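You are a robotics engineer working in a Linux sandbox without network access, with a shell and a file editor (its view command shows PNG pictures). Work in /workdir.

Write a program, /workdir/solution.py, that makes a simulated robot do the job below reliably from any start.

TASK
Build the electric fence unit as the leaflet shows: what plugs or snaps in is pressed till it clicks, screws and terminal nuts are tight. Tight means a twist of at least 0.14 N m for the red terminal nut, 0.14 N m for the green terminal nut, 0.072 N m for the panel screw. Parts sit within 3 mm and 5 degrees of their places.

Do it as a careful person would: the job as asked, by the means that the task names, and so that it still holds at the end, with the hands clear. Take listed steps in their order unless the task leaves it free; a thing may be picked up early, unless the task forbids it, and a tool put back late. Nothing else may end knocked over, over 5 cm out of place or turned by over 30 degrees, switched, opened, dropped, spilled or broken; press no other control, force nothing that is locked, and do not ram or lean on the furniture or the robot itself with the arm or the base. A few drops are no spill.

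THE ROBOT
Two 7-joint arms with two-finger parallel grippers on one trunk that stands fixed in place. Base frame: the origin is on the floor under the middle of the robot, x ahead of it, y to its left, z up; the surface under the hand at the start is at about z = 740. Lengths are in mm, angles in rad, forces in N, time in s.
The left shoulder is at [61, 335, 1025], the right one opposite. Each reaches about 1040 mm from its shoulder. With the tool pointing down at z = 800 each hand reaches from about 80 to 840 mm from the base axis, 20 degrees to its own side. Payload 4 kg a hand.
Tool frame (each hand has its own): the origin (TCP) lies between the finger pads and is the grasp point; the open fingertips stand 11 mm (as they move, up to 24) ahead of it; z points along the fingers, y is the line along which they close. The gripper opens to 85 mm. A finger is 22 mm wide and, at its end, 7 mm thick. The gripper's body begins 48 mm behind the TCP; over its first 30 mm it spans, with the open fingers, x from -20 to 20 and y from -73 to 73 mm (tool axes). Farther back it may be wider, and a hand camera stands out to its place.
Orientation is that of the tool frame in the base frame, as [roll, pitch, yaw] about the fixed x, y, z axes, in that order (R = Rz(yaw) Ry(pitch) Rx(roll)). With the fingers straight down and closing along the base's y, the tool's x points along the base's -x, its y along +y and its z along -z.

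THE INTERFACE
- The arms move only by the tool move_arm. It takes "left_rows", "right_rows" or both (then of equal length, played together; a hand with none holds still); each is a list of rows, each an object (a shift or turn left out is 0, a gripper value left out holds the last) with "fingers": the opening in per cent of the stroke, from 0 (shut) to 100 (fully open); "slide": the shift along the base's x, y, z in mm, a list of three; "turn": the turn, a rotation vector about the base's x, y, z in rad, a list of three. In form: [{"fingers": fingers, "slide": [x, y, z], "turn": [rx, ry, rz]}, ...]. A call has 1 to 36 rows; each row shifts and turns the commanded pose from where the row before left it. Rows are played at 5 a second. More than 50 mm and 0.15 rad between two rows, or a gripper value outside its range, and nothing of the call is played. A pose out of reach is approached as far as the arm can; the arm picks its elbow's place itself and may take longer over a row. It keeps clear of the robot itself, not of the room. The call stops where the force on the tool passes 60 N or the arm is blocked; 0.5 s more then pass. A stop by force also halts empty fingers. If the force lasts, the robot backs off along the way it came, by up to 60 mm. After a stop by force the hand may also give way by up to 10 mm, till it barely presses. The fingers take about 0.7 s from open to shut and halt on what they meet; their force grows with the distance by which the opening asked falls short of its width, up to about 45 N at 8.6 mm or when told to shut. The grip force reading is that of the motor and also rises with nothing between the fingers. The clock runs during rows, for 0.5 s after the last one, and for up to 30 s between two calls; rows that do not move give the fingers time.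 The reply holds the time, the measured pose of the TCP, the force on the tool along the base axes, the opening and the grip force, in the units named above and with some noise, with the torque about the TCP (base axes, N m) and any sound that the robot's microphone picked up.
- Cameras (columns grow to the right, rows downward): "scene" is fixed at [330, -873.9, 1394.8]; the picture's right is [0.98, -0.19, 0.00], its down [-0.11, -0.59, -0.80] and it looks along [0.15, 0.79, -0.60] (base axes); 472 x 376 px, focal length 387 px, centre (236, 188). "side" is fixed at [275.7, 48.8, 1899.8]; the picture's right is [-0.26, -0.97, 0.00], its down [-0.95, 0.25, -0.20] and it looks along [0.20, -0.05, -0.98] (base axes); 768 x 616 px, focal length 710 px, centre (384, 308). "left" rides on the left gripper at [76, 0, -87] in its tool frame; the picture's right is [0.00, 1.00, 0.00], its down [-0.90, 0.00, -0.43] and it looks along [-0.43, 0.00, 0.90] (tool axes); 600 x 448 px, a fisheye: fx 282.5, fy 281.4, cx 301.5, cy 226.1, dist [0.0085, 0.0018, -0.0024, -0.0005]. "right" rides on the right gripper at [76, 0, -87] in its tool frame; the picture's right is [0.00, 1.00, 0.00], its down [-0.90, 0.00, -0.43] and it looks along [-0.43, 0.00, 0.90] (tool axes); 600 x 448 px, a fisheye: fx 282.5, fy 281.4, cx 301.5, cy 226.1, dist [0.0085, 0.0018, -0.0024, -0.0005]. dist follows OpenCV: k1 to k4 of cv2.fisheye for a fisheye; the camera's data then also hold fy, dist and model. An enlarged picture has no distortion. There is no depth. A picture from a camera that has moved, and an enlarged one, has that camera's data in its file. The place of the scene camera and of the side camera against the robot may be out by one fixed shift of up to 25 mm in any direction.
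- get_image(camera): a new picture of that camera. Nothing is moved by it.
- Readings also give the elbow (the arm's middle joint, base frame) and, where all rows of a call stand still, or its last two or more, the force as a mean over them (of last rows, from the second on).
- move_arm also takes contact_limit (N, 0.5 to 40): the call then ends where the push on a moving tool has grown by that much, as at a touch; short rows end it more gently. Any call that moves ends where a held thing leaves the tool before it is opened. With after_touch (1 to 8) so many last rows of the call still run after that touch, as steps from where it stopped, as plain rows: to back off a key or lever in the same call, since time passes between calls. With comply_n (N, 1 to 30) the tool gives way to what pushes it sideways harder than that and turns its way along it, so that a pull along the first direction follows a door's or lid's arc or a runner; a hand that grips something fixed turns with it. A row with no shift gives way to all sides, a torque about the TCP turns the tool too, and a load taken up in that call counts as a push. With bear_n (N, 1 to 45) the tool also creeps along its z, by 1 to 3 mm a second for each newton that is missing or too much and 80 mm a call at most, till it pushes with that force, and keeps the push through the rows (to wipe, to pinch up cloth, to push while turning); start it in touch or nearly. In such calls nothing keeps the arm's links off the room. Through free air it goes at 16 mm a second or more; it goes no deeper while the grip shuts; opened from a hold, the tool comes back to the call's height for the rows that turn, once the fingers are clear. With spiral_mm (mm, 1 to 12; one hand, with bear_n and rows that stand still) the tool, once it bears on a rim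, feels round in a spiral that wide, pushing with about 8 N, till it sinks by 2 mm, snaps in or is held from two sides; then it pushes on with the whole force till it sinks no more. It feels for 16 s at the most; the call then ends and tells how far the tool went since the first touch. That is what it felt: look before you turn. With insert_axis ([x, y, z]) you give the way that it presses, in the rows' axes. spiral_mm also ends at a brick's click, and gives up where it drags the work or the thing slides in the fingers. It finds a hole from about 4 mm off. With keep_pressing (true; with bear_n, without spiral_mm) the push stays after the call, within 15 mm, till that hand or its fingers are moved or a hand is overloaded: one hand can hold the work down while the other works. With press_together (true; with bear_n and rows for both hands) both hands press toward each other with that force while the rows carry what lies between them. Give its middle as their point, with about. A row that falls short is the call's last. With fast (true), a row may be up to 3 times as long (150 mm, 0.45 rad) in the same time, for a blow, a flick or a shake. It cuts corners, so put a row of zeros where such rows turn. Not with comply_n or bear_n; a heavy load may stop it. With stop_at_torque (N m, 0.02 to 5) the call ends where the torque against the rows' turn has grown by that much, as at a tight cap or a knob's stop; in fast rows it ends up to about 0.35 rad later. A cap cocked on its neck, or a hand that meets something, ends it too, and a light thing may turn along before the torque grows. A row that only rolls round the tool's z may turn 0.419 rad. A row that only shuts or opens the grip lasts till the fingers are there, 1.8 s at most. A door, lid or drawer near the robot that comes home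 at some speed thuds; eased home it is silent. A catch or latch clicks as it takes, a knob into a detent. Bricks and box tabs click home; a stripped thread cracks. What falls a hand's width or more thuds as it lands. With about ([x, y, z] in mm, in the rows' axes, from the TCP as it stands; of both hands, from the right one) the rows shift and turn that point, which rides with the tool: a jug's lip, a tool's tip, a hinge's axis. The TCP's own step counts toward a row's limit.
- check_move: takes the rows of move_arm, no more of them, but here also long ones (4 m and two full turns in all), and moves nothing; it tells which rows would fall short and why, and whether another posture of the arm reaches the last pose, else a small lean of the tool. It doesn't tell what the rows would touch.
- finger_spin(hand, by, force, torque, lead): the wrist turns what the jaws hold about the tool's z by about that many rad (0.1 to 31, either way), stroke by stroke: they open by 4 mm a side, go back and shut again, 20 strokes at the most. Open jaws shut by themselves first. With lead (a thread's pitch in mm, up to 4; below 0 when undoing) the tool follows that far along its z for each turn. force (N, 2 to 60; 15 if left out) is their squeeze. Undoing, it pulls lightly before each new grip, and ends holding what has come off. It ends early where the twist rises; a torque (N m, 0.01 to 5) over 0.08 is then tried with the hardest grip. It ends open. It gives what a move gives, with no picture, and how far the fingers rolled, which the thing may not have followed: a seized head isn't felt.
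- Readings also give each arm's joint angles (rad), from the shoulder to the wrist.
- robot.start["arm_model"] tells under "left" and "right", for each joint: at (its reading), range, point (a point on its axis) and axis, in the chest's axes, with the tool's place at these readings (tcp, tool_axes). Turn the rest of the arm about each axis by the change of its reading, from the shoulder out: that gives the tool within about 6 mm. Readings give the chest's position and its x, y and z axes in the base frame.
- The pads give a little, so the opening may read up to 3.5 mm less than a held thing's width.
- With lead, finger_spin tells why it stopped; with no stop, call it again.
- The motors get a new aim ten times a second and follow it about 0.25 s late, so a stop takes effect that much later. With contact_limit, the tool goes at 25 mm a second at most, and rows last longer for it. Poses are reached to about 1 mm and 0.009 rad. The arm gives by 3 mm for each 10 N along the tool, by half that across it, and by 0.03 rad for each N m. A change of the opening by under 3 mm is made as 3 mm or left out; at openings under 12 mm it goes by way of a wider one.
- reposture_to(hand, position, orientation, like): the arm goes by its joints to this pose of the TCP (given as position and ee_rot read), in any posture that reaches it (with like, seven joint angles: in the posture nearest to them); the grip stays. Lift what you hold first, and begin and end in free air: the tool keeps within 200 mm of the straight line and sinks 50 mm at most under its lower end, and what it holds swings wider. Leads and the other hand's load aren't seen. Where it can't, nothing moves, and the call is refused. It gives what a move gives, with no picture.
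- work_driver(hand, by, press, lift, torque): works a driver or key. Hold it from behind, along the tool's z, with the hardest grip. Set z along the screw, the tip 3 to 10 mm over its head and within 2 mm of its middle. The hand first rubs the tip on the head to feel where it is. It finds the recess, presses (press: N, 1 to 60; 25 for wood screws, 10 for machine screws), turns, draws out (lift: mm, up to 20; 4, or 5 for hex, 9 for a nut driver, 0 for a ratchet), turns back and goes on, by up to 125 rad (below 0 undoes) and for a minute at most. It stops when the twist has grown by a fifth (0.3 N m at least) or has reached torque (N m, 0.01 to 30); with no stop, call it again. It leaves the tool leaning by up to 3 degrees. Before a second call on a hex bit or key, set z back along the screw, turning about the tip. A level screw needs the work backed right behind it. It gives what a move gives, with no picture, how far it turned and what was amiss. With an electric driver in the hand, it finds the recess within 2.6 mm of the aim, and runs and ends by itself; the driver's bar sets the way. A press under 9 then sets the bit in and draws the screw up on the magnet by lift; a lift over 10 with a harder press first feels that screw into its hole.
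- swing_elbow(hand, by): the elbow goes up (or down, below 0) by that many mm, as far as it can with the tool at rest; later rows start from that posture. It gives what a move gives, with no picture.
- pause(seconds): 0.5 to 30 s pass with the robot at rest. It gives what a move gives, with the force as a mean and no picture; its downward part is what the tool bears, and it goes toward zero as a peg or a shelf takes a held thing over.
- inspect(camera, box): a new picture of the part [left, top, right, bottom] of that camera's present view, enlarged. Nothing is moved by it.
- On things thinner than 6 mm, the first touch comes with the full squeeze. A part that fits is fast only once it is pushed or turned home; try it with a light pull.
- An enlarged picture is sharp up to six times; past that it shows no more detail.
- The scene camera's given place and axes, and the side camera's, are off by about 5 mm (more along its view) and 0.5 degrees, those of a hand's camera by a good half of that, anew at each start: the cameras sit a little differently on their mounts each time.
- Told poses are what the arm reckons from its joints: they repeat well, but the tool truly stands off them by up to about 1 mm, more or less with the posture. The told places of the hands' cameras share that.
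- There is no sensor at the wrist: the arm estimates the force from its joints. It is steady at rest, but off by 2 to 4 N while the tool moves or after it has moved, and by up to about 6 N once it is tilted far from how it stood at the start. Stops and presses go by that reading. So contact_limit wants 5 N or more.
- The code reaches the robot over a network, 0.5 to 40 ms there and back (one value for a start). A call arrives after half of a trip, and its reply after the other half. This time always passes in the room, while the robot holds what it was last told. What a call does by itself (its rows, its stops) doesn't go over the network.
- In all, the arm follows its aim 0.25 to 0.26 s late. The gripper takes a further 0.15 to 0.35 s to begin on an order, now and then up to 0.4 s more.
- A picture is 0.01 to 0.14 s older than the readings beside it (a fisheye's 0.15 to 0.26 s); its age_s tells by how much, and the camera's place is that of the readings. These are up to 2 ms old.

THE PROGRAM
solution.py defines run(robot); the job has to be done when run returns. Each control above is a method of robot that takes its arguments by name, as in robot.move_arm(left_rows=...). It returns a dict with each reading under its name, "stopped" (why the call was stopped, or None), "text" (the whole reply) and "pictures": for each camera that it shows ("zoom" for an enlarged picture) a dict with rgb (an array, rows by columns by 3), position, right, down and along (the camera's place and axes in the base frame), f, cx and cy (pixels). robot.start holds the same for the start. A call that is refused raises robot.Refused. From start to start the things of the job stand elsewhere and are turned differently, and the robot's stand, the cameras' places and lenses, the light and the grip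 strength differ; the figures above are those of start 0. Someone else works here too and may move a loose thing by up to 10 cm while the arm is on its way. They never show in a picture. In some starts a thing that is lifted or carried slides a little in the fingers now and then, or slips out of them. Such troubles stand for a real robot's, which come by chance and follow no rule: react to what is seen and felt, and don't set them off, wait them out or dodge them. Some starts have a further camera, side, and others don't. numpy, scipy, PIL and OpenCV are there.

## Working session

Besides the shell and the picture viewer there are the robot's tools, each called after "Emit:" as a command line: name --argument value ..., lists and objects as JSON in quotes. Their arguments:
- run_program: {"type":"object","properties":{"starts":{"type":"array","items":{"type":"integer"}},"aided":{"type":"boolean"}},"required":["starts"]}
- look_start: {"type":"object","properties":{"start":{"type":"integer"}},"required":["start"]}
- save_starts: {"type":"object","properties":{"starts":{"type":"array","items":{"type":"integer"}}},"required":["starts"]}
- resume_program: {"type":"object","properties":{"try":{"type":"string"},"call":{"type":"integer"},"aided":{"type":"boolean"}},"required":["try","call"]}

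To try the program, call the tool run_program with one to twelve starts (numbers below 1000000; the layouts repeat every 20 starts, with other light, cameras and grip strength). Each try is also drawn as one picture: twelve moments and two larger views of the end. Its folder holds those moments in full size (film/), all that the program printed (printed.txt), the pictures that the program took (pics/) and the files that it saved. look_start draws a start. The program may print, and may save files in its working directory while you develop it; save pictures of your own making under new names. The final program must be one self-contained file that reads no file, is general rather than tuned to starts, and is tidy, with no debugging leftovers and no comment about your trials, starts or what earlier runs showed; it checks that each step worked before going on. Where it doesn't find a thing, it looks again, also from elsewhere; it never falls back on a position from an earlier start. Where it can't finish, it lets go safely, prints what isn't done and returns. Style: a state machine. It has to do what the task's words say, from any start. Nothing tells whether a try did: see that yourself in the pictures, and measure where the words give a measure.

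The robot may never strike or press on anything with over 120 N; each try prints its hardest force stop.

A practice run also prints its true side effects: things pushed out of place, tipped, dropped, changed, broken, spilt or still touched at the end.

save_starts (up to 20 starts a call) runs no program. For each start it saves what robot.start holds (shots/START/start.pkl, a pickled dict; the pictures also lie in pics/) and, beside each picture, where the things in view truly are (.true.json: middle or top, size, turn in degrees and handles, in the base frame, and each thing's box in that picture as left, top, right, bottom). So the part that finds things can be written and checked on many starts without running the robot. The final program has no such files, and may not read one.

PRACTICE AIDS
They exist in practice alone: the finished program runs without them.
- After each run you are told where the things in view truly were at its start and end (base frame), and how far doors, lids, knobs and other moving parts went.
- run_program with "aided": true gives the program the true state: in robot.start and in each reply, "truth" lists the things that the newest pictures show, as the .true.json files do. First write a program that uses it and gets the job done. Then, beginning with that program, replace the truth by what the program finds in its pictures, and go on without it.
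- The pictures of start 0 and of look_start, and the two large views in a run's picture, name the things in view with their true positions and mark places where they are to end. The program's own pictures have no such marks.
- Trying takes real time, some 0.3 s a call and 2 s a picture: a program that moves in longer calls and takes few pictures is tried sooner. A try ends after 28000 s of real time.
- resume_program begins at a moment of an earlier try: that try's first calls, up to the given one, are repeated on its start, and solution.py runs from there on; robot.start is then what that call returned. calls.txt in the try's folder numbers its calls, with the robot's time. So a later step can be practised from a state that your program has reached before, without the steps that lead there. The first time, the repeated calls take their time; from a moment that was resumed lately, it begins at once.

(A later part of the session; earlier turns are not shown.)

Emit:
run_program --starts '[120,124,127,129,131,133,135,136,138,139]'

```text
start 120: the program ran to its end; ended at 1823 s after 775 calls; force stops 0; side effects: none; picture: runs/031_start120/film.png
truly, at the start (base frame, mm): battery pack middle [439.0, 191.0, 767.0], turned 95.0 degrees; pulse capacitor middle [723.0, 9.0, 764.0], turned 47.0 degrees; pulse transformer middle [665.0, -491.0, 766.0], turned -16.0 degrees; round siren middle [413.0, -490.0, 758.0], turned -80.0 degrees; control board middle [418.0, 337.0, 756.0], turned 69.0 degrees; fence unit panel middle [648.0, 346.0, 766.0], turned -47.0 degrees; plug-in relay middle [474.0, -225.0, 754.0], turned -34.0 degrees; red fuse middle [415.0, -275.0, 759.0], turned -90.0 degrees; yellow fuse middle [415.0, -315.0, 759.0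], turned -90.0 degrees; panel screw middle [594.0, -470.0, 748.0], turned -163.0 degrees; panel screw middle [513.0, -205.0, 748.0], turned 155.0 degrees; rocker switch middle [619.0, -423.0, 752.0], turned 12.0 degrees; rocker switch middle [606.0, -368.0, 752.0], turned -163.0 degrees; rocker switch middle [462.0, -178.0, 752.0], turned -90.0 degrees; rocker switch middle [463.0, -418.0, 752.0], turned 128.0 degrees; voltage display middle [365.0, -282.0, 750.0], turned 102.0 degrees
truly, at the end (base frame, mm): battery pack middle [630.0, 18.0, 777.0], turned 90.0 degrees; pulse capacitor middle [630.0, -55.0, 774.0], turned 90.0 degrees; pulse transformer middle [630.0, -121.0, 776.0], turned -90.0 degrees; round siren middle [550.0, -117.0, 768.0], turned -18.0 degrees; control board middle [550.0, -15.0, 784.0], turned -90.0 degrees; fence unit panel middle [590.0, -49.0, 834.0], turned -90.0 degrees; plug-in relay middle [550.0, 19.0, 787.0], turned 90.0 degrees; red fuse middle [550.0, -37.0, 782.0], turned -90.0 degrees; yellow fuse middle [550.0, -58.0, 782.0], turned -90.0 degrees; panel screw middle [590.0, -157.0, 823.0], turned -157.0 degrees; rocker switch middle [538.0, 43.0, 826.0], turned 90.0 degrees; rocker switch middle [538.0, -17.0, 826.0], turned -90.0 degrees; rocker switch middle [538.0, 13.0, 826.0], turned -90.0 degrees; rocker switch middle [538.0, -47.0, 826.0], turned 90.0 degrees; voltage display middle [642.0, 13.0, 826.0], turned 90.0 degrees; pulse lamp middle [538.0, -143.0, 829.0], turned 32.0 degrees
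approach: the board is no longer where it was
The fence unit is built.

start 124: the program ran to its end; ended at 2051 s after 814 calls; force stops 0; side effects: none; picture: runs/031_start124/film.png
truly, at the start (base frame, mm): battery pack middle [416.0, 386.0, 767.0], turned 109.0 degrees; pulse capacitor middle [601.0, -104.0, 764.0], turned 30.0 degrees; pulse transformer middle [701.0, -170.0, 766.0], turned 10.0 degrees; round siren middle [807.0, -125.0, 758.0], turned 50.0 degrees; control board middle [392.0, 544.0, 756.0], turned -78.0 degrees; fence unit panel middle [642.0, 387.0, 766.0], turned -90.0 degrees; plug-in relay middle [382.0, -349.0, 754.0], turned 66.0 degrees; red fuse middle [415.0, -125.0, 759.0], turned -90.0 degrees; yellow fuse middle [415.0, -165.0, 759.0], turned -90.0 degrees; panel screw middle [532.0, -93.0, 748.0], turned 128.0 degrees; panel screw middle [600.0, -376.0, 748.0], turned 20.0 degrees; rocker switch middle [573.0, -299.0, 752.0], turned -50.0 degrees; rocker switch middle [482.0, -107.0, 752.0], turned -133.0 degrees; rocker switch middle [624.0, -290.0, 752.0], turned 2.0 degrees; rocker switch middle [516.0, -314.0, 752.0], turned 97.0 degrees; voltage display middle [522.0, -191.0, 750.0], turned -90.0 degrees
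truly, at the end (base frame, mm): battery pack middle [631.0, 168.0, 777.0], turned 90.0 degrees; pulse capacitor middle [631.0, 95.0, 774.0], turned -90.0 degrees; round siren middle [551.0, 31.0, 768.0], turned 21.0 degrees; control board middle [551.0, 135.0, 784.0], turned -90.0 degrees; fence unit panel middle [590.0, 100.0, 834.0], turned -90.0 degrees; plug-in relay middle [551.0, 170.0, 786.0], turned 90.0 degrees; red fuse middle [551.0, 113.0, 782.0], turned -90.0 degrees; yellow fuse middle [551.0, 92.0, 782.0], turned -90.0 degrees; panel screw middle [590.0, 208.0, 823.0], turned 131.0 degrees; panel screw middle [590.0, -8.0, 823.0], turned -135.0 degrees; rocker switch middle [538.0, 192.0, 826.0], turned 90.0 degrees; rocker switch middle [538.0, 162.0, 826.0], turned -90.0 degrees; rocker switch middle [538.0, 132.0, 826.0], turned 90.0 degrees; rocker switch middle [538.0, 102.0, 826.0], turned -90.0 degrees; voltage display middle [642.0, 162.0, 826.0], turned -90.0 degrees; pulse lamp middle [538.0, 6.0, 829.0], turned -21.0 degrees
carry: the right hand was stopped: stopped in row 4 (right hand): the held thing left the tool; the commanded pose is now the measured one
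The fence unit is built.

start 127: the program ran to its end; ended at 1844 s after 768 calls; force stops 0; side effects: none; picture: runs/031_start127/film.png
truly, at the start (base frame, mm): battery pack middle [387.0, 349.0, 767.0], turned -128.0 degrees; pulse capacitor middle [649.0, -36.0, 764.0], turned -11.0 degrees; pulse transformer middle [587.0, -285.0, 766.0], turned -124.0 degrees; round siren middle [688.0, -312.0, 758.0], turned 51.0 degrees; control board middle [450.0, 488.0, 756.0], turned 80.0 degrees; fence unit panel middle [606.0, 436.0, 766.0], turned 89.0 degrees; plug-in relay middle [313.0, 100.0, 754.0], turned -94.0 degrees; red fuse middle [365.0, -75.0, 759.0], turned -90.0 degrees; yellow fuse middle [365.0, -115.0, 759.0], turned -90.0 degrees; panel screw middle [539.0, -42.0, 748.0], turned 150.0 degrees; panel screw middle [490.0, -267.0, 748.0], turned 149.0 degrees; rocker switch middle [670.0, 105.0, 752.0], turned -115.0 degrees; rocker switch middle [331.0, -341.0, 752.0], turned 102.0 degrees; rocker switch middle [789.0, -201.0, 752.0], turned -108.0 degrees; rocker switch middle [496.0, -214.0, 752.0], turned -47.0 degrees; voltage display middle [527.0, -105.0, 750.0], turned -5.0 degrees
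truly, at the end (base frame, mm): battery pack middle [581.0, 218.0, 777.0], turned 90.0 degrees; pulse capacitor middle [580.0, 146.0, 774.0], turned -90.0 degrees; pulse transformer middle [580.0, 78.0, 776.0], turned -90.0 degrees; round siren middle [501.0, 82.0, 768.0], turned 30.0 degrees; control board middle [500.0, 184.0, 784.0], turned -90.0 degrees; fence unit panel middle [540.0, 150.0, 834.0], turned -91.0 degrees; plug-in relay middle [500.0, 218.0, 786.0], turned -90.0 degrees; red fuse middle [501.0, 162.0, 782.0], turned -90.0 degrees; yellow fuse middle [500.0, 141.0, 782.0], turned -90.0 degrees; panel screw middle [541.0, 258.0, 823.0], turned 161.0 degrees; panel screw middle [540.0, 42.0, 823.0], turned 138.0 degrees; rocker switch middle [489.0, 243.0, 826.0], turned -91.0 degrees; rocker switch middle [488.0, 153.0, 826.0], turned -90.0 degrees; rocker switch middle [489.0, 183.0, 826.0], turned -91.0 degrees; rocker switch middle [489.0, 213.0, 826.0], turned 89.0 degrees; voltage display middle [593.0, 212.0, 826.0], turned -91.0 degrees
The fence unit is built.

start 129: the program ran to its end; ended at 2013 s after 861 calls; force stops 0; side effects: none; picture: runs/031_start129/film.png
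truly, at the start (base frame, mm): battery pack middle [501.0, 314.0, 767.0], turned -114.0 degrees; pulse capacitor middle [693.0, -151.0, 764.0], turned 66.0 degrees; pulse transformer middle [745.0, -244.0, 766.0], turned -69.0 degrees; round siren middle [845.0, -341.0, 758.0], turned -67.0 degrees; control board middle [490.0, 470.0, 756.0], turned -165.0 degrees; fence unit panel middle [679.0, 403.0, 766.0], turned -85.0 degrees; plug-in relay middle [566.0, -305.0, 754.0], turned 105.0 degrees; red fuse middle [465.0, -125.0, 759.0], turned -90.0 degrees; yellow fuse middle [465.0, -165.0, 759.0], turned -90.0 degrees; panel screw middle [413.0, -197.0, 748.0], turned -135.0 degrees; panel screw middle [618.0, -88.0, 748.0], turned -163.0 degrees; rocker switch middle [571.0, -72.0, 752.0], turned -6.0 degrees; rocker switch middle [517.0, 179.0, 752.0], turned -117.0 degrees; rocker switch middle [509.0, -35.0, 752.0], turned 62.0 degrees; rocker switch middle [617.0, -359.0, 752.0], turned -14.0 degrees; voltage display middle [538.0, -437.0, 750.0], turned -136.0 degrees
truly, at the end (base frame, mm): battery pack middle [681.0, 168.0, 777.0], turned 90.0 degrees; pulse capacitor middle [681.0, 96.0, 774.0], turned 90.0 degrees; pulse transformer middle [681.0, 29.0, 776.0], turned -90.0 degrees; round siren middle [601.0, 32.0, 768.0], turned -85.0 degrees; control board middle [600.0, 135.0, 784.0], turned -90.0 degrees; fence unit panel middle [641.0, 101.0, 834.0], turned -90.0 degrees; plug-in relay middle [600.0, 169.0, 787.0], turned -92.0 degrees; red fuse middle [600.0, 113.0, 782.0], turned -91.0 degrees; yellow fuse middle [600.0, 92.0, 782.0], turned -91.0 degrees; panel screw middle [640.0, -8.0, 823.0], turned -157.0 degrees; panel screw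 middle [640.0, 208.0, 823.0], turned -168.0 degrees; rocker switch middle [589.0, 193.0, 826.0], turned 90.0 degrees; rocker switch middle [589.0, 163.0, 826.0], turned -90.0 degrees; rocker switch middle [589.0, 133.0, 826.0], turned 90.0 degrees; rocker switch middle [589.0, 103.0, 826.0], turned 90.0 degrees; voltage display middle [693.0, 163.0, 826.0], turned 90.0 degrees
The fence unit is built.

start 131: the program ran to its end; ended at 2227 s after 828 calls; force stops 0; side effects: none; picture: runs/031_start131/film.png
truly, at the start (base frame, mm): battery pack middle [492.0, 207.0, 767.0], turned -12.0 degrees; pulse capacitor middle [673.0, -252.0, 764.0], turned 109.0 degrees; pulse transformer middle [838.0, -407.0, 766.0], turned 158.0 degrees; round siren middle [732.0, -457.0, 758.0], turned -179.0 degrees; control board middle [395.0, 319.0, 756.0], turned 94.0 degrees; fence unit panel middle [717.0, 338.0, 766.0], turned -114.0 degrees; plug-in relay middle [543.0, -319.0, 754.0], turned -71.0 degrees; red fuse middle [415.0, -275.0, 759.0], turned -90.0 degrees; yellow fuse middle [415.0, -315.0, 759.0], turned -90.0 degrees; panel screw middle [466.0, -366.0, 748.0], turned 41.0 degrees; panel screw middle [570.0, -376.0, 748.0], turned -17.0 degrees; rocker switch middle [469.0, -490.0, 752.0], turned -66.0 degrees; rocker switch middle [658.0, -403.0, 752.0], turned -9.0 degrees; rocker switch middle [607.0, -297.0, 752.0], turned 72.0 degrees; rocker switch middle [523.0, -421.0, 752.0], turned 67.0 degrees; voltage display middle [467.0, -43.0, 750.0], turned 75.0 degrees
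truly, at the end (base frame, mm): battery pack middle [631.0, 18.0, 777.0], turned -90.0 degrees; pulse capacitor middle [631.0, -55.0, 774.0], turned -90.0 degrees; pulse transformer middle [630.0, -122.0, 776.0], turned -90.0 degrees; round siren middle [550.0, -118.0, 768.0], turned 165.0 degrees; control board middle [551.0, -15.0, 784.0], turned -90.0 degrees; fence unit panel middle [589.0, -50.0, 834.0], turned -90.0 degrees; plug-in relay middle [551.0, 18.0, 786.0], turned -90.0 degrees; red fuse middle [551.0, -37.0, 782.0], turned -90.0 degrees; yellow fuse middle [551.0, -58.0, 782.0], turned -90.0 degrees; panel screw middle [590.0, -158.0, 823.0], turned 25.0 degrees; rocker switch middle [538.0, 42.0, 826.0], turned 90.0 degrees; rocker switch middle [537.0, -18.0, 826.0], turned 90.0 degrees; rocker switch middle [537.0, 12.0, 826.0], turned 90.0 degrees; rocker switch middle [537.0, -48.0, 826.0], turned 90.0 degrees; voltage display middle [641.0, 12.0, 826.0], turned 90.0 degrees; pulse lamp middle [537.0, -144.0, 829.0], turned 178.0 degrees
approach: the relay is no longer where it was
The fence unit is built.

start 133: the program ran to its end; ended at 1975 s after 771 calls; force stops 0; side effects: none; picture: runs/031_start133/film.png
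truly, at the start (base frame, mm): battery pack middle [379.0, 222.0, 767.0], turned 29.0 degrees; pulse capacitor middle [272.0, -80.0, 764.0], turned -22.0 degrees; pulse transformer middle [581.0, -280.0, 766.0], turned 162.0 degrees; round siren middle [314.0, -413.0, 758.0], turned 120.0 degrees; control board middle [362.0, 369.0, 756.0], turned 144.0 degrees; fence unit panel middle [541.0, 320.0, 766.0], turned 96.0 degrees; plug-in relay middle [429.0, -149.0, 754.0], turned -71.0 degrees; red fuse middle [315.0, -175.0, 759.0], turned -90.0 degrees; yellow fuse middle [315.0, -215.0, 759.0], turned -90.0 degrees; panel screw middle [382.0, -227.0, 748.0], turned -163.0 degrees; panel screw middle [487.0, -446.0, 748.0], turned -175.0 degrees; rocker switch middle [562.0, -352.0, 752.0], turned -95.0 degrees; rocker switch middle [611.0, -148.0, 752.0], turned 68.0 degrees; rocker switch middle [412.0, -324.0, 752.0], turned -112.0 degrees; rocker switch middle [460.0, -211.0, 752.0], turned -40.0 degrees; voltage display middle [482.0, -274.0, 750.0], turned -110.0 degrees
truly, at the end (base frame, mm): battery pack middle [531.0, 118.0, 777.0], turned -90.0 degrees; pulse capacitor middle [530.0, 44.0, 774.0], turned 90.0 degrees; pulse transformer middle [529.0, -22.0, 776.0], turned -90.0 degrees; round siren middle [450.0, -17.0, 768.0], turned 162.0 degrees; control board middle [451.0, 85.0, 784.0], turned -90.0 degrees; fence unit panel middle [491.0, 49.0, 834.0], turned -90.0 degrees; plug-in relay middle [451.0, 119.0, 787.0], turned -90.0 degrees; red fuse middle [451.0, 63.0, 782.0], turned -90.0 degrees; yellow fuse middle [451.0, 42.0, 782.0], turned -90.0 degrees; panel screw middle [490.0, -58.0, 823.0], turned -175.0 degrees; rocker switch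 middle [439.0, 142.0, 826.0], turned -90.0 degrees; rocker switch middle [439.0, 112.0, 826.0], turned 90.0 degrees; rocker switch middle [439.0, 52.0, 826.0], turned -90.0 degrees; rocker switch middle [439.0, 82.0, 826.0], turned 90.0 degrees; voltage display middle [543.0, 111.0, 826.0], turned -90.0 degrees; pulse lamp middle [438.0, -44.0, 829.0], turned 82.0 degrees
The fence unit is built.

start 135: the program ran to its end; ended at 2650 s after 1237 calls; force stops 0; side effects: none; picture: runs/031_start135/film.png
truly, at the start (base frame, mm): battery pack middle [568.0, 260.0, 767.0], turned -38.0 degrees; pulse capacitor middle [728.0, -210.0, 764.0], turned -55.0 degrees; pulse transformer middle [824.0, -284.0, 766.0], turned 164.0 degrees; round siren middle [510.0, -439.0, 758.0], turned 149.0 degrees; control board middle [511.0, 364.0, 756.0], turned 7.0 degrees; fence unit panel middle [728.0, 320.0, 766.0], turned 87.0 degrees; plug-in relay middle [588.0, -239.0, 754.0], turned 19.0 degrees; red fuse middle [515.0, -175.0, 759.0], turned -90.0 degrees; yellow fuse middle [515.0, -215.0, 759.0], turned -90.0 degrees; panel screw middle [775.0, -342.0, 748.0], turned -152.0 degrees; panel screw middle [647.0, -230.0, 748.0], turned -60.0 degrees; rocker switch middle [591.0, -192.0, 752.0], turned 30.0 degrees; rocker switch middle [573.0, 26.0, 752.0], turned 173.0 degrees; rocker switch middle [494.0, -61.0, 752.0], turned 165.0 degrees; rocker switch middle [488.0, -378.0, 752.0], turned 55.0 degrees; voltage display middle [736.0, -124.0, 750.0], turned 111.0 degrees
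truly, at the end (base frame, mm): battery pack middle [731.0, 118.0, 777.0], turned -90.0 degrees; pulse capacitor middle [731.0, 45.0, 774.0], turned 90.0 degrees; pulse transformer middle [731.0, -21.0, 776.0], turned -90.0 degrees; round siren middle [651.0, -18.0, 768.0], turned -177.0 degrees; control board middle [651.0, 85.0, 784.0], turned -90.0 degrees; fence unit panel middle [689.0, 51.0, 834.0], turned -90.0 degrees; plug-in relay middle [651.0, 119.0, 786.0], turned 90.0 degrees; red fuse middle [652.0, 63.0, 782.0], turned -90.0 degrees; panel screw middle [690.0, -58.0, 823.0], turned -145.0 degrees; panel screw middle [691.0, 158.0, 823.0], turned 132.0 degrees; rocker switch middle [638.0, 143.0, 826.0], turned 90.0 degrees; rocker switch middle [638.0, 113.0, 826.0], turned -90.0 degrees; rocker switch middle [638.0, 83.0, 826.0], turned 90.0 degrees; rocker switch middle [637.0, 53.0, 826.0], turned 90.0 degrees; voltage display middle [736.0, -124.0, 750.0], turned 111.0 degrees; pulse lamp middle [633.0, -148.0, 752.0], turned 105.0 degrees
approach: the screw is no longer where it was
approach: the screw is no longer where it was
approach: the screw is no longer where it was
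approach: the screw is no longer where it was
approach: the screw is no longer where it was
sight: the screw is not where it was thought to be
sight: the screw is not where it was thought to be
carry: the left hand was stopped: stopped in row 6 (left hand): the held thing left the tool; the commanded pose is now the measured one
carry: the right hand was stopped: stopped in row 11 (right hand): the held thing left the tool; the commanded pose is now the measured one
take: the fingers shut to 5.9 mm on the knob
sight: row 20 steps farther than a row can; nothing moved
search: row 16 steps farther than a row can; nothing moved
survey: row 12 steps farther than a row can; nothing moved
survey: row 8 steps farther than a row can; nothing moved
survey: row 8 steps farther than a row can; nothing moved
survey: row 8 steps farther than a row can; nothing moved
survey: row 8 steps farther than a row can; nothing moved
survey: row 8 steps farther than a row can; nothing moved
survey: row 8 steps farther than a row can; nothing moved
survey: row 8 steps farther than a row can; nothing moved
stop: row 8 steps farther than a row can; nothing moved
Not fitted: knob, lamp, display, red nut, green nut.

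start 136: the program ran to its end; ended at 2457 s after 978 calls; force stops 0; side effects: none; picture: runs/031_start136/film.png
truly, at the start (base frame, mm): battery pack middle [409.0, 299.0, 767.0], turned -106.0 degrees; pulse capacitor middle [650.0, -84.0, 764.0], turned 137.0 degrees; pulse transformer middle [488.0, -222.0, 766.0], turned 161.0 degrees; round siren middle [790.0, -355.0, 758.0], turned 9.0 degrees; control board middle [422.0, 414.0, 756.0], turned 149.0 degrees; fence unit panel middle [670.0, 431.0, 766.0], turned -6.0 degrees; plug-in relay middle [605.0, -167.0, 754.0], turned 19.0 degrees; red fuse middle [415.0, -125.0, 759.0], turned -90.0 degrees; yellow fuse middle [415.0, -165.0, 759.0], turned -90.0 degrees; panel screw middle [487.0, -120.0, 748.0], turned -136.0 degrees; panel screw middle [782.0, -187.0, 748.0], turned -67.0 degrees; rocker switch middle [463.0, -290.0, 752.0], turned 169.0 degrees; rocker switch middle [731.0, -39.0, 752.0], turned 109.0 degrees; rocker switch middle [432.0, -10.0, 752.0], turned 85.0 degrees; rocker switch middle [373.0, -120.0, 752.0], turned -82.0 degrees; voltage display middle [561.0, -97.0, 750.0], turned 49.0 degrees
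truly, at the end (base frame, mm): battery pack middle [631.0, 167.0, 777.0], turned 90.0 degrees; pulse capacitor middle [630.0, 95.0, 774.0], turned -90.0 degrees; pulse transformer middle [630.0, 28.0, 776.0], turned -90.0 degrees; round siren middle [550.0, 32.0, 768.0], turned -5.0 degrees; control board middle [551.0, 136.0, 784.0], turned -90.0 degrees; fence unit panel middle [590.0, 100.0, 834.0], turned -90.0 degrees; plug-in relay middle [551.0, 170.0, 786.0], turned -91.0 degrees; red fuse middle [551.0, 114.0, 782.0], turned -90.0 degrees; yellow fuse middle [551.0, 93.0, 782.0], turned -90.0 degrees; panel screw middle [589.0, -8.0, 823.0], turned -79.0 degrees; rocker switch middle [539.0, 193.0, 826.0], turned -91.0 degrees; rocker switch middle [538.0, 133.0, 826.0], turned 89.0 degrees; rocker switch middle [538.0, 163.0, 826.0], turned 89.0 degrees; rocker switch middle [538.0, 103.0, 826.0], turned -91.0 degrees; voltage display middle [642.0, 162.0, 826.0], turned -90.0 degrees; pulse lamp middle [537.0, 7.0, 829.0], turned -113.0 degrees
insert: the capacitor has left the fingers
insert: the battery has left the fingers
approach: the relay is no longer where it was
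The fence unit is built.

start 138: the program ran to its end; ended at 1819 s after 759 calls; force stops 0; side effects: none; picture: runs/031_start138/film.png
truly, at the start (base frame, mm): battery pack middle [502.0, 323.0, 767.0], turned -92.0 degrees; pulse capacitor middle [709.0, -108.0, 764.0], turned -50.0 degrees; pulse transformer middle [646.0, -187.0, 766.0], turned 22.0 degrees; round siren middle [793.0, -331.0, 758.0], turned -20.0 degrees; control board middle [454.0, 524.0, 756.0], turned -35.0 degrees; fence unit panel middle [635.0, 479.0, 766.0], turned -92.0 degrees; plug-in relay middle [596.0, 285.0, 754.0], turned 14.0 degrees; red fuse middle [415.0, -125.0, 759.0], turned -90.0 degrees; yellow fuse middle [415.0, -165.0, 759.0], turned -90.0 degrees; panel screw middle [741.0, -222.0, 748.0], turned 7.0 degrees; panel screw middle [474.0, 37.0, 748.0], turned -123.0 degrees; rocker switch middle [507.0, -102.0, 752.0], turned 157.0 degrees; rocker switch middle [558.0, -290.0, 752.0], turned -66.0 degrees; rocker switch middle [372.0, -99.0, 752.0], turned -37.0 degrees; rocker switch middle [662.0, -264.0, 752.0], turned 153.0 degrees; voltage display middle [582.0, -163.0, 750.0], turned 97.0 degrees
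truly, at the end (base frame, mm): battery pack middle [630.0, 168.0, 777.0], turned -90.0 degrees; pulse capacitor middle [631.0, 95.0, 774.0], turned 90.0 degrees; pulse transformer middle [630.0, 29.0, 776.0], turned 90.0 degrees; round siren middle [550.0, 32.0, 768.0], turned -30.0 degrees; control board middle [551.0, 136.0, 784.0], turned -90.0 degrees; fence unit panel middle [589.0, 101.0, 834.0], turned -90.0 degrees; plug-in relay middle [551.0, 170.0, 786.0], turned -90.0 degrees; red fuse middle [551.0, 114.0, 782.0], turned -90.0 degrees; yellow fuse middle [551.0, 93.0, 782.0], turned -90.0 degrees; panel screw middle [590.0, -8.0, 823.0], turned 4.0 degrees; panel screw middle [590.0, 208.0, 823.0], turned -170.0 degrees; rocker switch middle [538.0, 193.0, 826.0], turned 90.0 degrees; rocker switch middle [537.0, 103.0, 826.0], turned 90.0 degrees; rocker switch middle [538.0, 163.0, 826.0], turned 90.0 degrees; rocker switch middle [537.0, 133.0, 826.0], turned -90.0 degrees; voltage display middle [642.0, 163.0, 826.0], turned 90.0 degrees
The fence unit is built.

start 139: the program ran to its end; ended at 1329 s after 644 calls; force stops 0; side effects: none; picture: runs/031_start139/film.png
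truly, at the start (base frame, mm): battery pack middle [454.0, 329.0, 767.0], turned -129.0 degrees; pulse capacitor middle [545.0, -181.0, 764.0], turned -64.0 degrees; pulse transformer middle [877.0, -150.0, 766.0], turned 13.0 degrees; round siren middle [682.0, -330.0, 758.0], turned -156.0 degrees; control board middle [465.0, 479.0, 756.0], turned -11.0 degrees; fence unit panel middle [720.0, 557.0, 766.0], turned -19.0 degrees; plug-in relay middle [607.0, -132.0, 754.0], turned -137.0 degrees; red fuse middle [465.0, -75.0, 759.0], turned -90.0 degrees; yellow fuse middle [465.0, -115.0, 759.0], turned -90.0 degrees; panel screw middle [781.0, -315.0, 748.0], turned 168.0 degrees; panel screw middle [456.0, -286.0, 748.0], turned 129.0 degrees; rocker switch middle [609.0, -326.0, 752.0], turned -55.0 degrees; rocker switch middle [422.0, -37.0, 752.0], turned -31.0 degrees; rocker switch middle [518.0, 53.0, 752.0], turned 94.0 degrees; rocker switch middle [422.0, -306.0, 752.0], turned 160.0 degrees; voltage display middle [524.0, -279.0, 750.0], turned -69.0 degrees
truly, at the end (base frame, mm): battery pack middle [681.0, 218.0, 777.0], turned 90.0 degrees; pulse capacitor middle [681.0, 146.0, 774.0], turned -90.0 degrees; pulse transformer middle [679.0, 78.0, 776.0], turned 90.0 degrees; round siren middle [600.0, 83.0, 768.0], turned -88.0 degrees; control board middle [600.0, 186.0, 784.0], turned -90.0 degrees; fence unit panel middle [526.0, 382.0, 766.0], turned 0.0 degrees; plug-in relay middle [600.0, 219.0, 786.0], turned 90.0 degrees; red fuse middle [601.0, 164.0, 782.0], turned -90.0 degrees; yellow fuse middle [601.0, 143.0, 782.0], turned -91.0 degrees; panel screw middle [781.0, -315.0, 748.0], turned 168.0 degrees; rocker switch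 middle [609.0, -326.0, 752.0], turned -55.0 degrees; rocker switch middle [422.0, -37.0, 752.0], turned -31.0 degrees; rocker switch middle [518.0, 53.0, 752.0], turned 94.0 degrees; rocker switch middle [422.0, -306.0, 752.0], turned 160.0 degrees; voltage display middle [524.0, -279.0, 750.0], turned -69.0 degrees; pulse lamp middle [613.0, -59.0, 752.0], turned -163.0 degrees
carry: the left hand was stopped: stopped in row 22 (left hand): the held thing left the tool; the commanded pose is now the measured one
sight: the screw is not where it was thought to be
take: the fingers shut to 0.0 mm on the screw
take: the fingers shut to 0.0 mm on the screw
take: the fingers shut to 0.0 mm on the screw
take: the fingers shut to 0.0 mm on the screw
take: the fingers shut to 0.0 mm on the screw
take: the fingers shut to 0.0 mm on the screw
take: the fingers shut to 0.0 mm on the screw
take: the fingers shut to 0.0 mm on the screw
take: the fingers shut to 0.0 mm on the screw
take: the fingers shut to 0.0 mm on the screw
Not fitted: screw, screw, red rocker, black rocker, black rocker, black rocker, knob, lamp, display, red nut, green nut.
```

```bash
cd /workdir; cat dev/lg; cat dev/odd.py; python3 dev/odd.py 031_start135 031_start139 | cut -c1-220 | head -150
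```

```text
#!/bin/bash
# lg RUN t0 t1 [all]: log lines between two sim times
python3 - "$@" <<'PY'
import sys,re
r,t0,t1=sys.argv[1],float(sys.argv[2]),float(sys.argv[3]); al=len(sys.argv)>4
t=0
for l in open(f'/workdir/runs/{r}/log.txt'):
    m=re.match(r'\s*~?([\d.]+) ',l)
    if m: t=float(m.group(1))
    if t0<=t<=t1 and (al or not l.startswith('      ~')): print(re.sub(r"'truth': \[.*\]\}\]",'',l.rstrip())[:210])
PY
"""odd.py RUNS: only the unusual lines"""
import sys,re
for run in sys.argv[1:]:
    print('---',run); step=''
    for l in open(f'/workdir/runs/{run}/log.txt'):
        if l.startswith('      ~'):
            m=re.search(r"'stopped': .(.{0,110})",l)
            if m and not re.search('changed by as much|twist at the wrist|it sank|left the tool',l): print('   ',step,l.split()[0],m.group(1))
            elif 'at its end' in l or 'heard' in l and not re.search("snap|click",l): print('   ',step,l.split()[0],l[l.index('{'):].strip()[:130])
            continue
        l=re.sub(r'\s+',' ',l.strip()).replace('[ ','[').replace(' ]',']'); l=re.sub(r'(\.\d\d)\d+',r'\1',l); t,_,r=l.partition(' ')
        w=r.split(); odd=False
        if r.startswith('== choose'): step=re.sub(r' \[real.*','',r[10:])
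        elif r.startswith('=='): odd=w[1] in('withdraw','push','put_back','search','survey') and float(t)>90
        elif r.startswith(('SETBACK','SKIP','cannot','pushed','Traceback','made out','beside','DROP','TRUTH','MODE')): odd='do not reach' not in r and not(r.startswith('made out') and 'askew' not in r and float(w[-1])>0.6)
        elif r.startswith('plan'): odd='via' in r or float(r.split('cost ')[1].split()[0])>12
        elif r.startswith('hidden'): odd=True
        elif r.startswith(('sight ','hover')): odd=float(w[-1])<0.5 or max(abs(float(x)) for x in re.search(r'\[(.*?)\]',r).group(1).split())>3
        elif r.startswith('verify'): odd=float(w[-1])<0.55 or max(abs(float(x)) for x in re.search(r'\[(.*?)\]',r).group(1).split())>1.6
        elif r.startswith('parent'): odd=float(w[-1])<0.5 or max(abs(float(x)) for x in re.search(r'\[(.*?)\]',r).group(1).split())>2
        elif r.startswith('in hand'): odd=max(float(w[-1]),float(w[-2]))<0.55 or max(abs(float(x)) for x in re.search(r'\[(.*?)\]',r).group(1).split())>2
        elif r.startswith('blade'): odd=abs(float(w[-1]))<6
        elif r.startswith('stock'): odd=float(w[-1])<0.55
        if odd: print('   ',step,t,r[:130])
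--- 031_start135
    transformer 142 parent [-0.88 2.37 0.29] 0.19 0.75
    capacitor 164 plan right direct cost 12.6 grasp 2.8 30 lean [-24.58 -17.37 0.] [30. 0.04 0.]
    capacitor 198 verify capacitor [-1.01 0.78 1.74] [0.32 0.45 0.43] 0.9
    red fuse 353 hidden 0.41
    red fuse 376 == withdraw red fuse
    red fuse 409 in hand [-0.12 0.11 4.19] raw 4.4 [-3.23 0.33 0.76] 1.0 0.99
    red fuse 409 beside [0.92 3.61 0.96] 3.1 1.0
    red fuse 413 == push red fuse
    red fuse 428 pushed -1.0 True
    yellow fuse 436 hidden 0.41
    yellow fuse 455 == withdraw yellow fuse
    screw 536 hover [1.12 2.53 0.] 0.0 0.0
    screw 536 SETBACK the screw is no longer where it was
    screw 539 == search screw
    screw 545 stock screw [491. -10.26 742.3] -83 79 0.53
    screw 560 made out 0.31
    screw 560 sight [-1.3 -15.08 0.27] -163.2 lean 80 0.31
    screw 582 plan left via [547.56 276.44] tilt 79 cost 6.8 grasp 3.1 9.2 lean [-9.52 0.46 0.] [-6.53 -6.53 0.]
    screw 587 hover [-1.35 -1.94 -0.02] -6.9 0.38
    screw 602 in hand [0.57 -0.94 8.35] raw 13.4 [-4.05 -4.2 -0.01] 0.26 0.41
    screw 622 made out 0.35
    screw 622 sight [-1.09 -0.69 -0.15] -9.3 lean 80 0.35
    screw 622 plan left via [542. 282.] tilt 0 cost 14.0 grasp 4.2 9.2 lean [-37.08 -25.21 0.] [-0. -35. 0.]
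    screw 642 hover [-4.27 2.57 0.01] -11.3 0.13
    screw 642 SETBACK the screw is no longer where it was
    screw 645 == search screw
    screw 654 stock screw [545.35 277.74 742.26] 133 79 0.52
    screw 668 made out 0.35
    screw 668 sight [-0.93 -0.65 0.34] -8.9 lean 81 0.35
    screw 668 plan left via [542. 282.] tilt 0 cost 14.2 grasp 4.2 9.2 lean [-37.45 -25.94 0.] [-0. -35. 0.]
    screw 688 hover [-4.66 2.73 -0.01] -15.5 0.12
    screw 688 SETBACK the screw is no longer where it was
    screw 691 == search screw
    screw 700 stock screw [545.55 277.99 742.22] 141 79 0.53
    screw 714 made out 0.33
    screw 714 sight [2.43 -3.06 -0.24] -5.8 lean 79 0.33
    screw 714 plan left via [547.56 276.44] tilt 79 cost 4.2 grasp 2.6 9.2 lean [-7.44 -5.89 0.] [-6.53 -6.53 0.]
    screw 736 hover [0.62 -0.04 -0.13] 6.6 0.34
    screw 746 in hand [0.5 -0.08 9.6] raw 12.7 [9.92 9.86 0.14] 0.22 0.5
    screw 765 made out 0.32
    screw 765 sight [-1.02 -0.76 0.2] -9.5 lean 80 0.32
    screw 765 plan left via [542. 282.] tilt 0 cost 14.0 grasp 4.2 9.2 lean [-37.13 -25.15 0.] [-0. -35. 0.]
    screw 784 hover [-4.45 2.45 -0.01] -15.0 0.12
    screw 784 SETBACK the screw is no longer where it was
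    screw 788 == search screw
    screw 797 stock screw [549.24 276.26 742.28] 135 79 0.51
    screw 810 made out 0.36
    screw 810 sight [-0.81 -0.71 0.22] -8.7 lean 80 0.36
    screw 810 plan left via [542. 282.] tilt 0 cost 14.1 grasp 4.2 9.2 lean [-37.13 -26.06 0.] [-0. -35. 0.]
    screw 830 hover [-5. 2.98 -0.04] -15.9 0.12
    screw 830 SETBACK the screw is no longer where it was
    screw 834 == search screw
    screw 843 stock screw [537.43 286.85 742.44] -34 79 0.38
    screw 857 made out 0.36
    screw 857 sight [0.01 0.04 0.09] -0.2 lean 81 0.36
    screw 857 plan left via [542. 274.14] tilt 79 cost 4.4 grasp 2.6 9.2 lean [6.46 5.93 0.] [10.77 -0. 0.]
    screw 879 hover [0.03 -0.48 0.03] 1.2 0.3
    screw 889 in hand [-0.1 -0.19 3.73] raw 5.1 [0.58 -0.21 0.42] 0.44 0.44
    screw 912 made out 0.37
    screw 912 sight [0.64 2.79 0.07] 4.1 lean 80 0.37
    screw 912 plan left via [542. 274.14] tilt 79 cost 4.5 grasp 2.6 9.2 lean [9.96 1.47 0.] [-9.23 -0. 0.]
    screw 935 hover [-0.91 0.07 -0.29] -5.2 0.39
    screw 948 in hand [0.62 -0.12 -0.21] raw -3.5 [0.75 -0.04 -1.47] 0.42 0.3
    screw 970 made out 0.31
    screw 970 sight [-1.54 16.02 0.18] 163.4 lean 80 0.31
    screw 970 plan left via [542. 282.] tilt 0 cost 14.4 grasp 4.2 9.2 lean [44.74 -1.99 0.] [-35. 0. 0.]
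    screw 990 hover [-0.65 0.56 0.18] 2.2 0.41
    screw 1000 in hand [0.1 0.34 -0.27] raw -0.1 [-0.07 0.18 0.12] 0.47 0.35
    screw 1021 made out 0.29
    screw 1021 sight [1.11 15.31 -0.1] 174.8 lean 79 0.29
    screw 1021 SETBACK the screw is not where it was thought to be
    screw 1037 == search screw
    screw 1046 stock screw [543.48 313.86 742.2] -84 79 0.49
    screw 1059 made out 0.32
    screw 1059 sight [1.4 15.79 -0.04] 179.2 lean 79 0.32
    screw 1059 plan left via [542. 282.] tilt 0 cost 14.3 grasp 4.2 9.2 lean [44.35 -2.91 0.] [-35. 0. 0.]
    screw 1078 hover [-0.52 0.55 0.17] 1.2 0.39
    screw 1088 in hand [0.16 0.58 -0.63] raw -0.3 [0.01 -0.02 -0.01] 0.4 0.3
    screw 1108 made out 0.29
    screw 1108 sight [0.27 -2.24 -0.33] -7.1 lean 79 0.29
    screw 1108 SETBACK the screw is not where it was thought to be
    screw 1124 == search screw
    screw 1133 == survey screw
    screw 1174 stock screw [600.85 -254.84 742.24] -152 79 0.46
    screw 1216 made out 0.48
    screw 1216 sight [-0.04 -0.07 -0.02] 2.2 lean 81 0.48
    screw 1216 plan right via [669.86 -258.] tilt 79 cost 4.8 grasp 2.6 9.2 lean [-4.8 7.51 0.] [0. 10.77 0.]
    screw 1224 hover [0.93 -0.06 0.08] 0.8 0.44
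    screw 1253 made out 0.55
    screw 1253 plan right via [542. 382.] tilt 0 cost 14.5 grasp 4.2 9.2 lean [-3.11 -42.8 0.] [33.81 -9.06 0.]
    screw 1310 made out 0.59
    screw 1310 sight [0.72 -0.83 -16.34] 50.9 lean 0 0.59
    screw 1325 SETBACK the left hand was stopped: stopped in row 6 (left hand): the held thing left the tool; the commanded pose is now the measu
    screw 1329 == search screw
    screw 1351 made out 0.58
    screw 1351 sight [0.65 -1.15 -16.12] -160.1 lean 0 0.58
    screw 1377 == withdraw screw
    screw 1388 in hand [0.81 -0.31 -0.47] raw -4.0 [-0.45 -1.09 -0.06] 0.52 0.15
    screw 1388 beside [1.61 -0.55 5.62] 1.4 0.52
    screw 1820 == withdraw screw
    screw 1832 beside [1.91 -0.01 5.84] 0.7 0.98
    black rocker 2181 hidden 0.0
    black rocker ~2290.7 {'heard': 'pop'}
    black rocker 2292 == push black rocker
    black rocker 2302 pushed 1.0 True
    knob 2324 SETBACK the right hand was stopped: stopped in row 11 (right hand): the held thing left the tool; the commanded pose is now the me
    knob 2328 == search knob
    knob 2348 plan right via [521.97 -397.88] tilt 179 rough cost 0.1 grasp -0.1 23 lean [0. 0. 0.] [0. 0. 0.]
    knob 2416 made out 0.44
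    knob 2416 sight [-0.41 0.55 -18.18] 109.0 lean 0 0.44
    knob 2445 in hand [5.28 3.3 12.97] raw 13.5 [-6.29 14.47 -0.67] 0.17 0.44
    knob 2445 beside [13.18 7.4 7.37] 14.6 0.44
    knob 2449 == push knob
    knob 2460 pushed -5.8 False
    knob 2463 hidden 0.5
    knob 2472 SETBACK the fingers shut to 5.9 mm on the knob
    knob 2476 == search knob
    knob 2495 made out askew 0.67
    knob 2495 sight [-8.01 -3.8 6.06] 37.6 lean 90 0.67
    knob 2524 plan left via [534.8 377.73] tilt 90 rough cost 5.3 grasp 4.0 26 lean [-0. 0. 0.] [-0. 0. 0.]
    knob 2528 hidden 0.93
    knob 2545 in hand [0.7 0.48 -5.87] raw -5.5 [-0.54 1.29 -0.54] 0.21 0.26
    knob 2562 made out 0.59
    knob 2562 sight [14.91 4.16 -1.33] 179.8 lean 88 0.59
    knob 2562 plan left via [547.92 387.92] tilt 91 cost 1.4 grasp 1.0 22.7 lean [-0.19 1.84 0.] [0.88 -0.88 0.]
    knob 2599 made out 0.59
    knob 2599 sight [10.82 11.08 -1.4] -178.8 lean 87 0.59
    knob 2599 plan left via [542. 382.] tilt 0 cost 15.6 grasp 3.1 22.7 lean [22.72 -23.22 0.] [-14.24 -53.13 0.]
    knob 2609 hover [-0.04 -0.09 0.19] -0.1 0.37
    knob 2633 SETBACK row 20 steps farther than a row can; nothing moved
    knob 2636 == search knob
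    knob 2636 SETBACK row 16 steps farther than a row can; nothing moved
    knob 2639 == survey knob
    knob 2639 SETBACK row 12 steps farther than a row can; nothing moved
    knob 2642 == survey knob
    knob 2642 SETBACK row 8 steps farther than a row can; nothing moved
    knob 2643 == survey knob
    knob 2643 SETBACK row 8 steps farther than a row can; nothing moved
    knob 2644 == survey knob
    knob 2644 SETBACK row 8 steps farther than a row can; nothing moved
    knob 2646 == survey knob
    knob 2646 SETBACK row 8 steps farther than a row can; nothing moved
    knob 2647 == survey knob
    knob 2647 SETBACK row 8 steps farther than a row can; nothing moved
    knob 2648 == survey knob
    knob 2648 SETBACK row 8 steps farther than a row can; nothing moved
    knob 2650 == survey knob
    knob 2650 SETBACK row 8 steps farther than a row can; nothing moved
--- 031_start139
```

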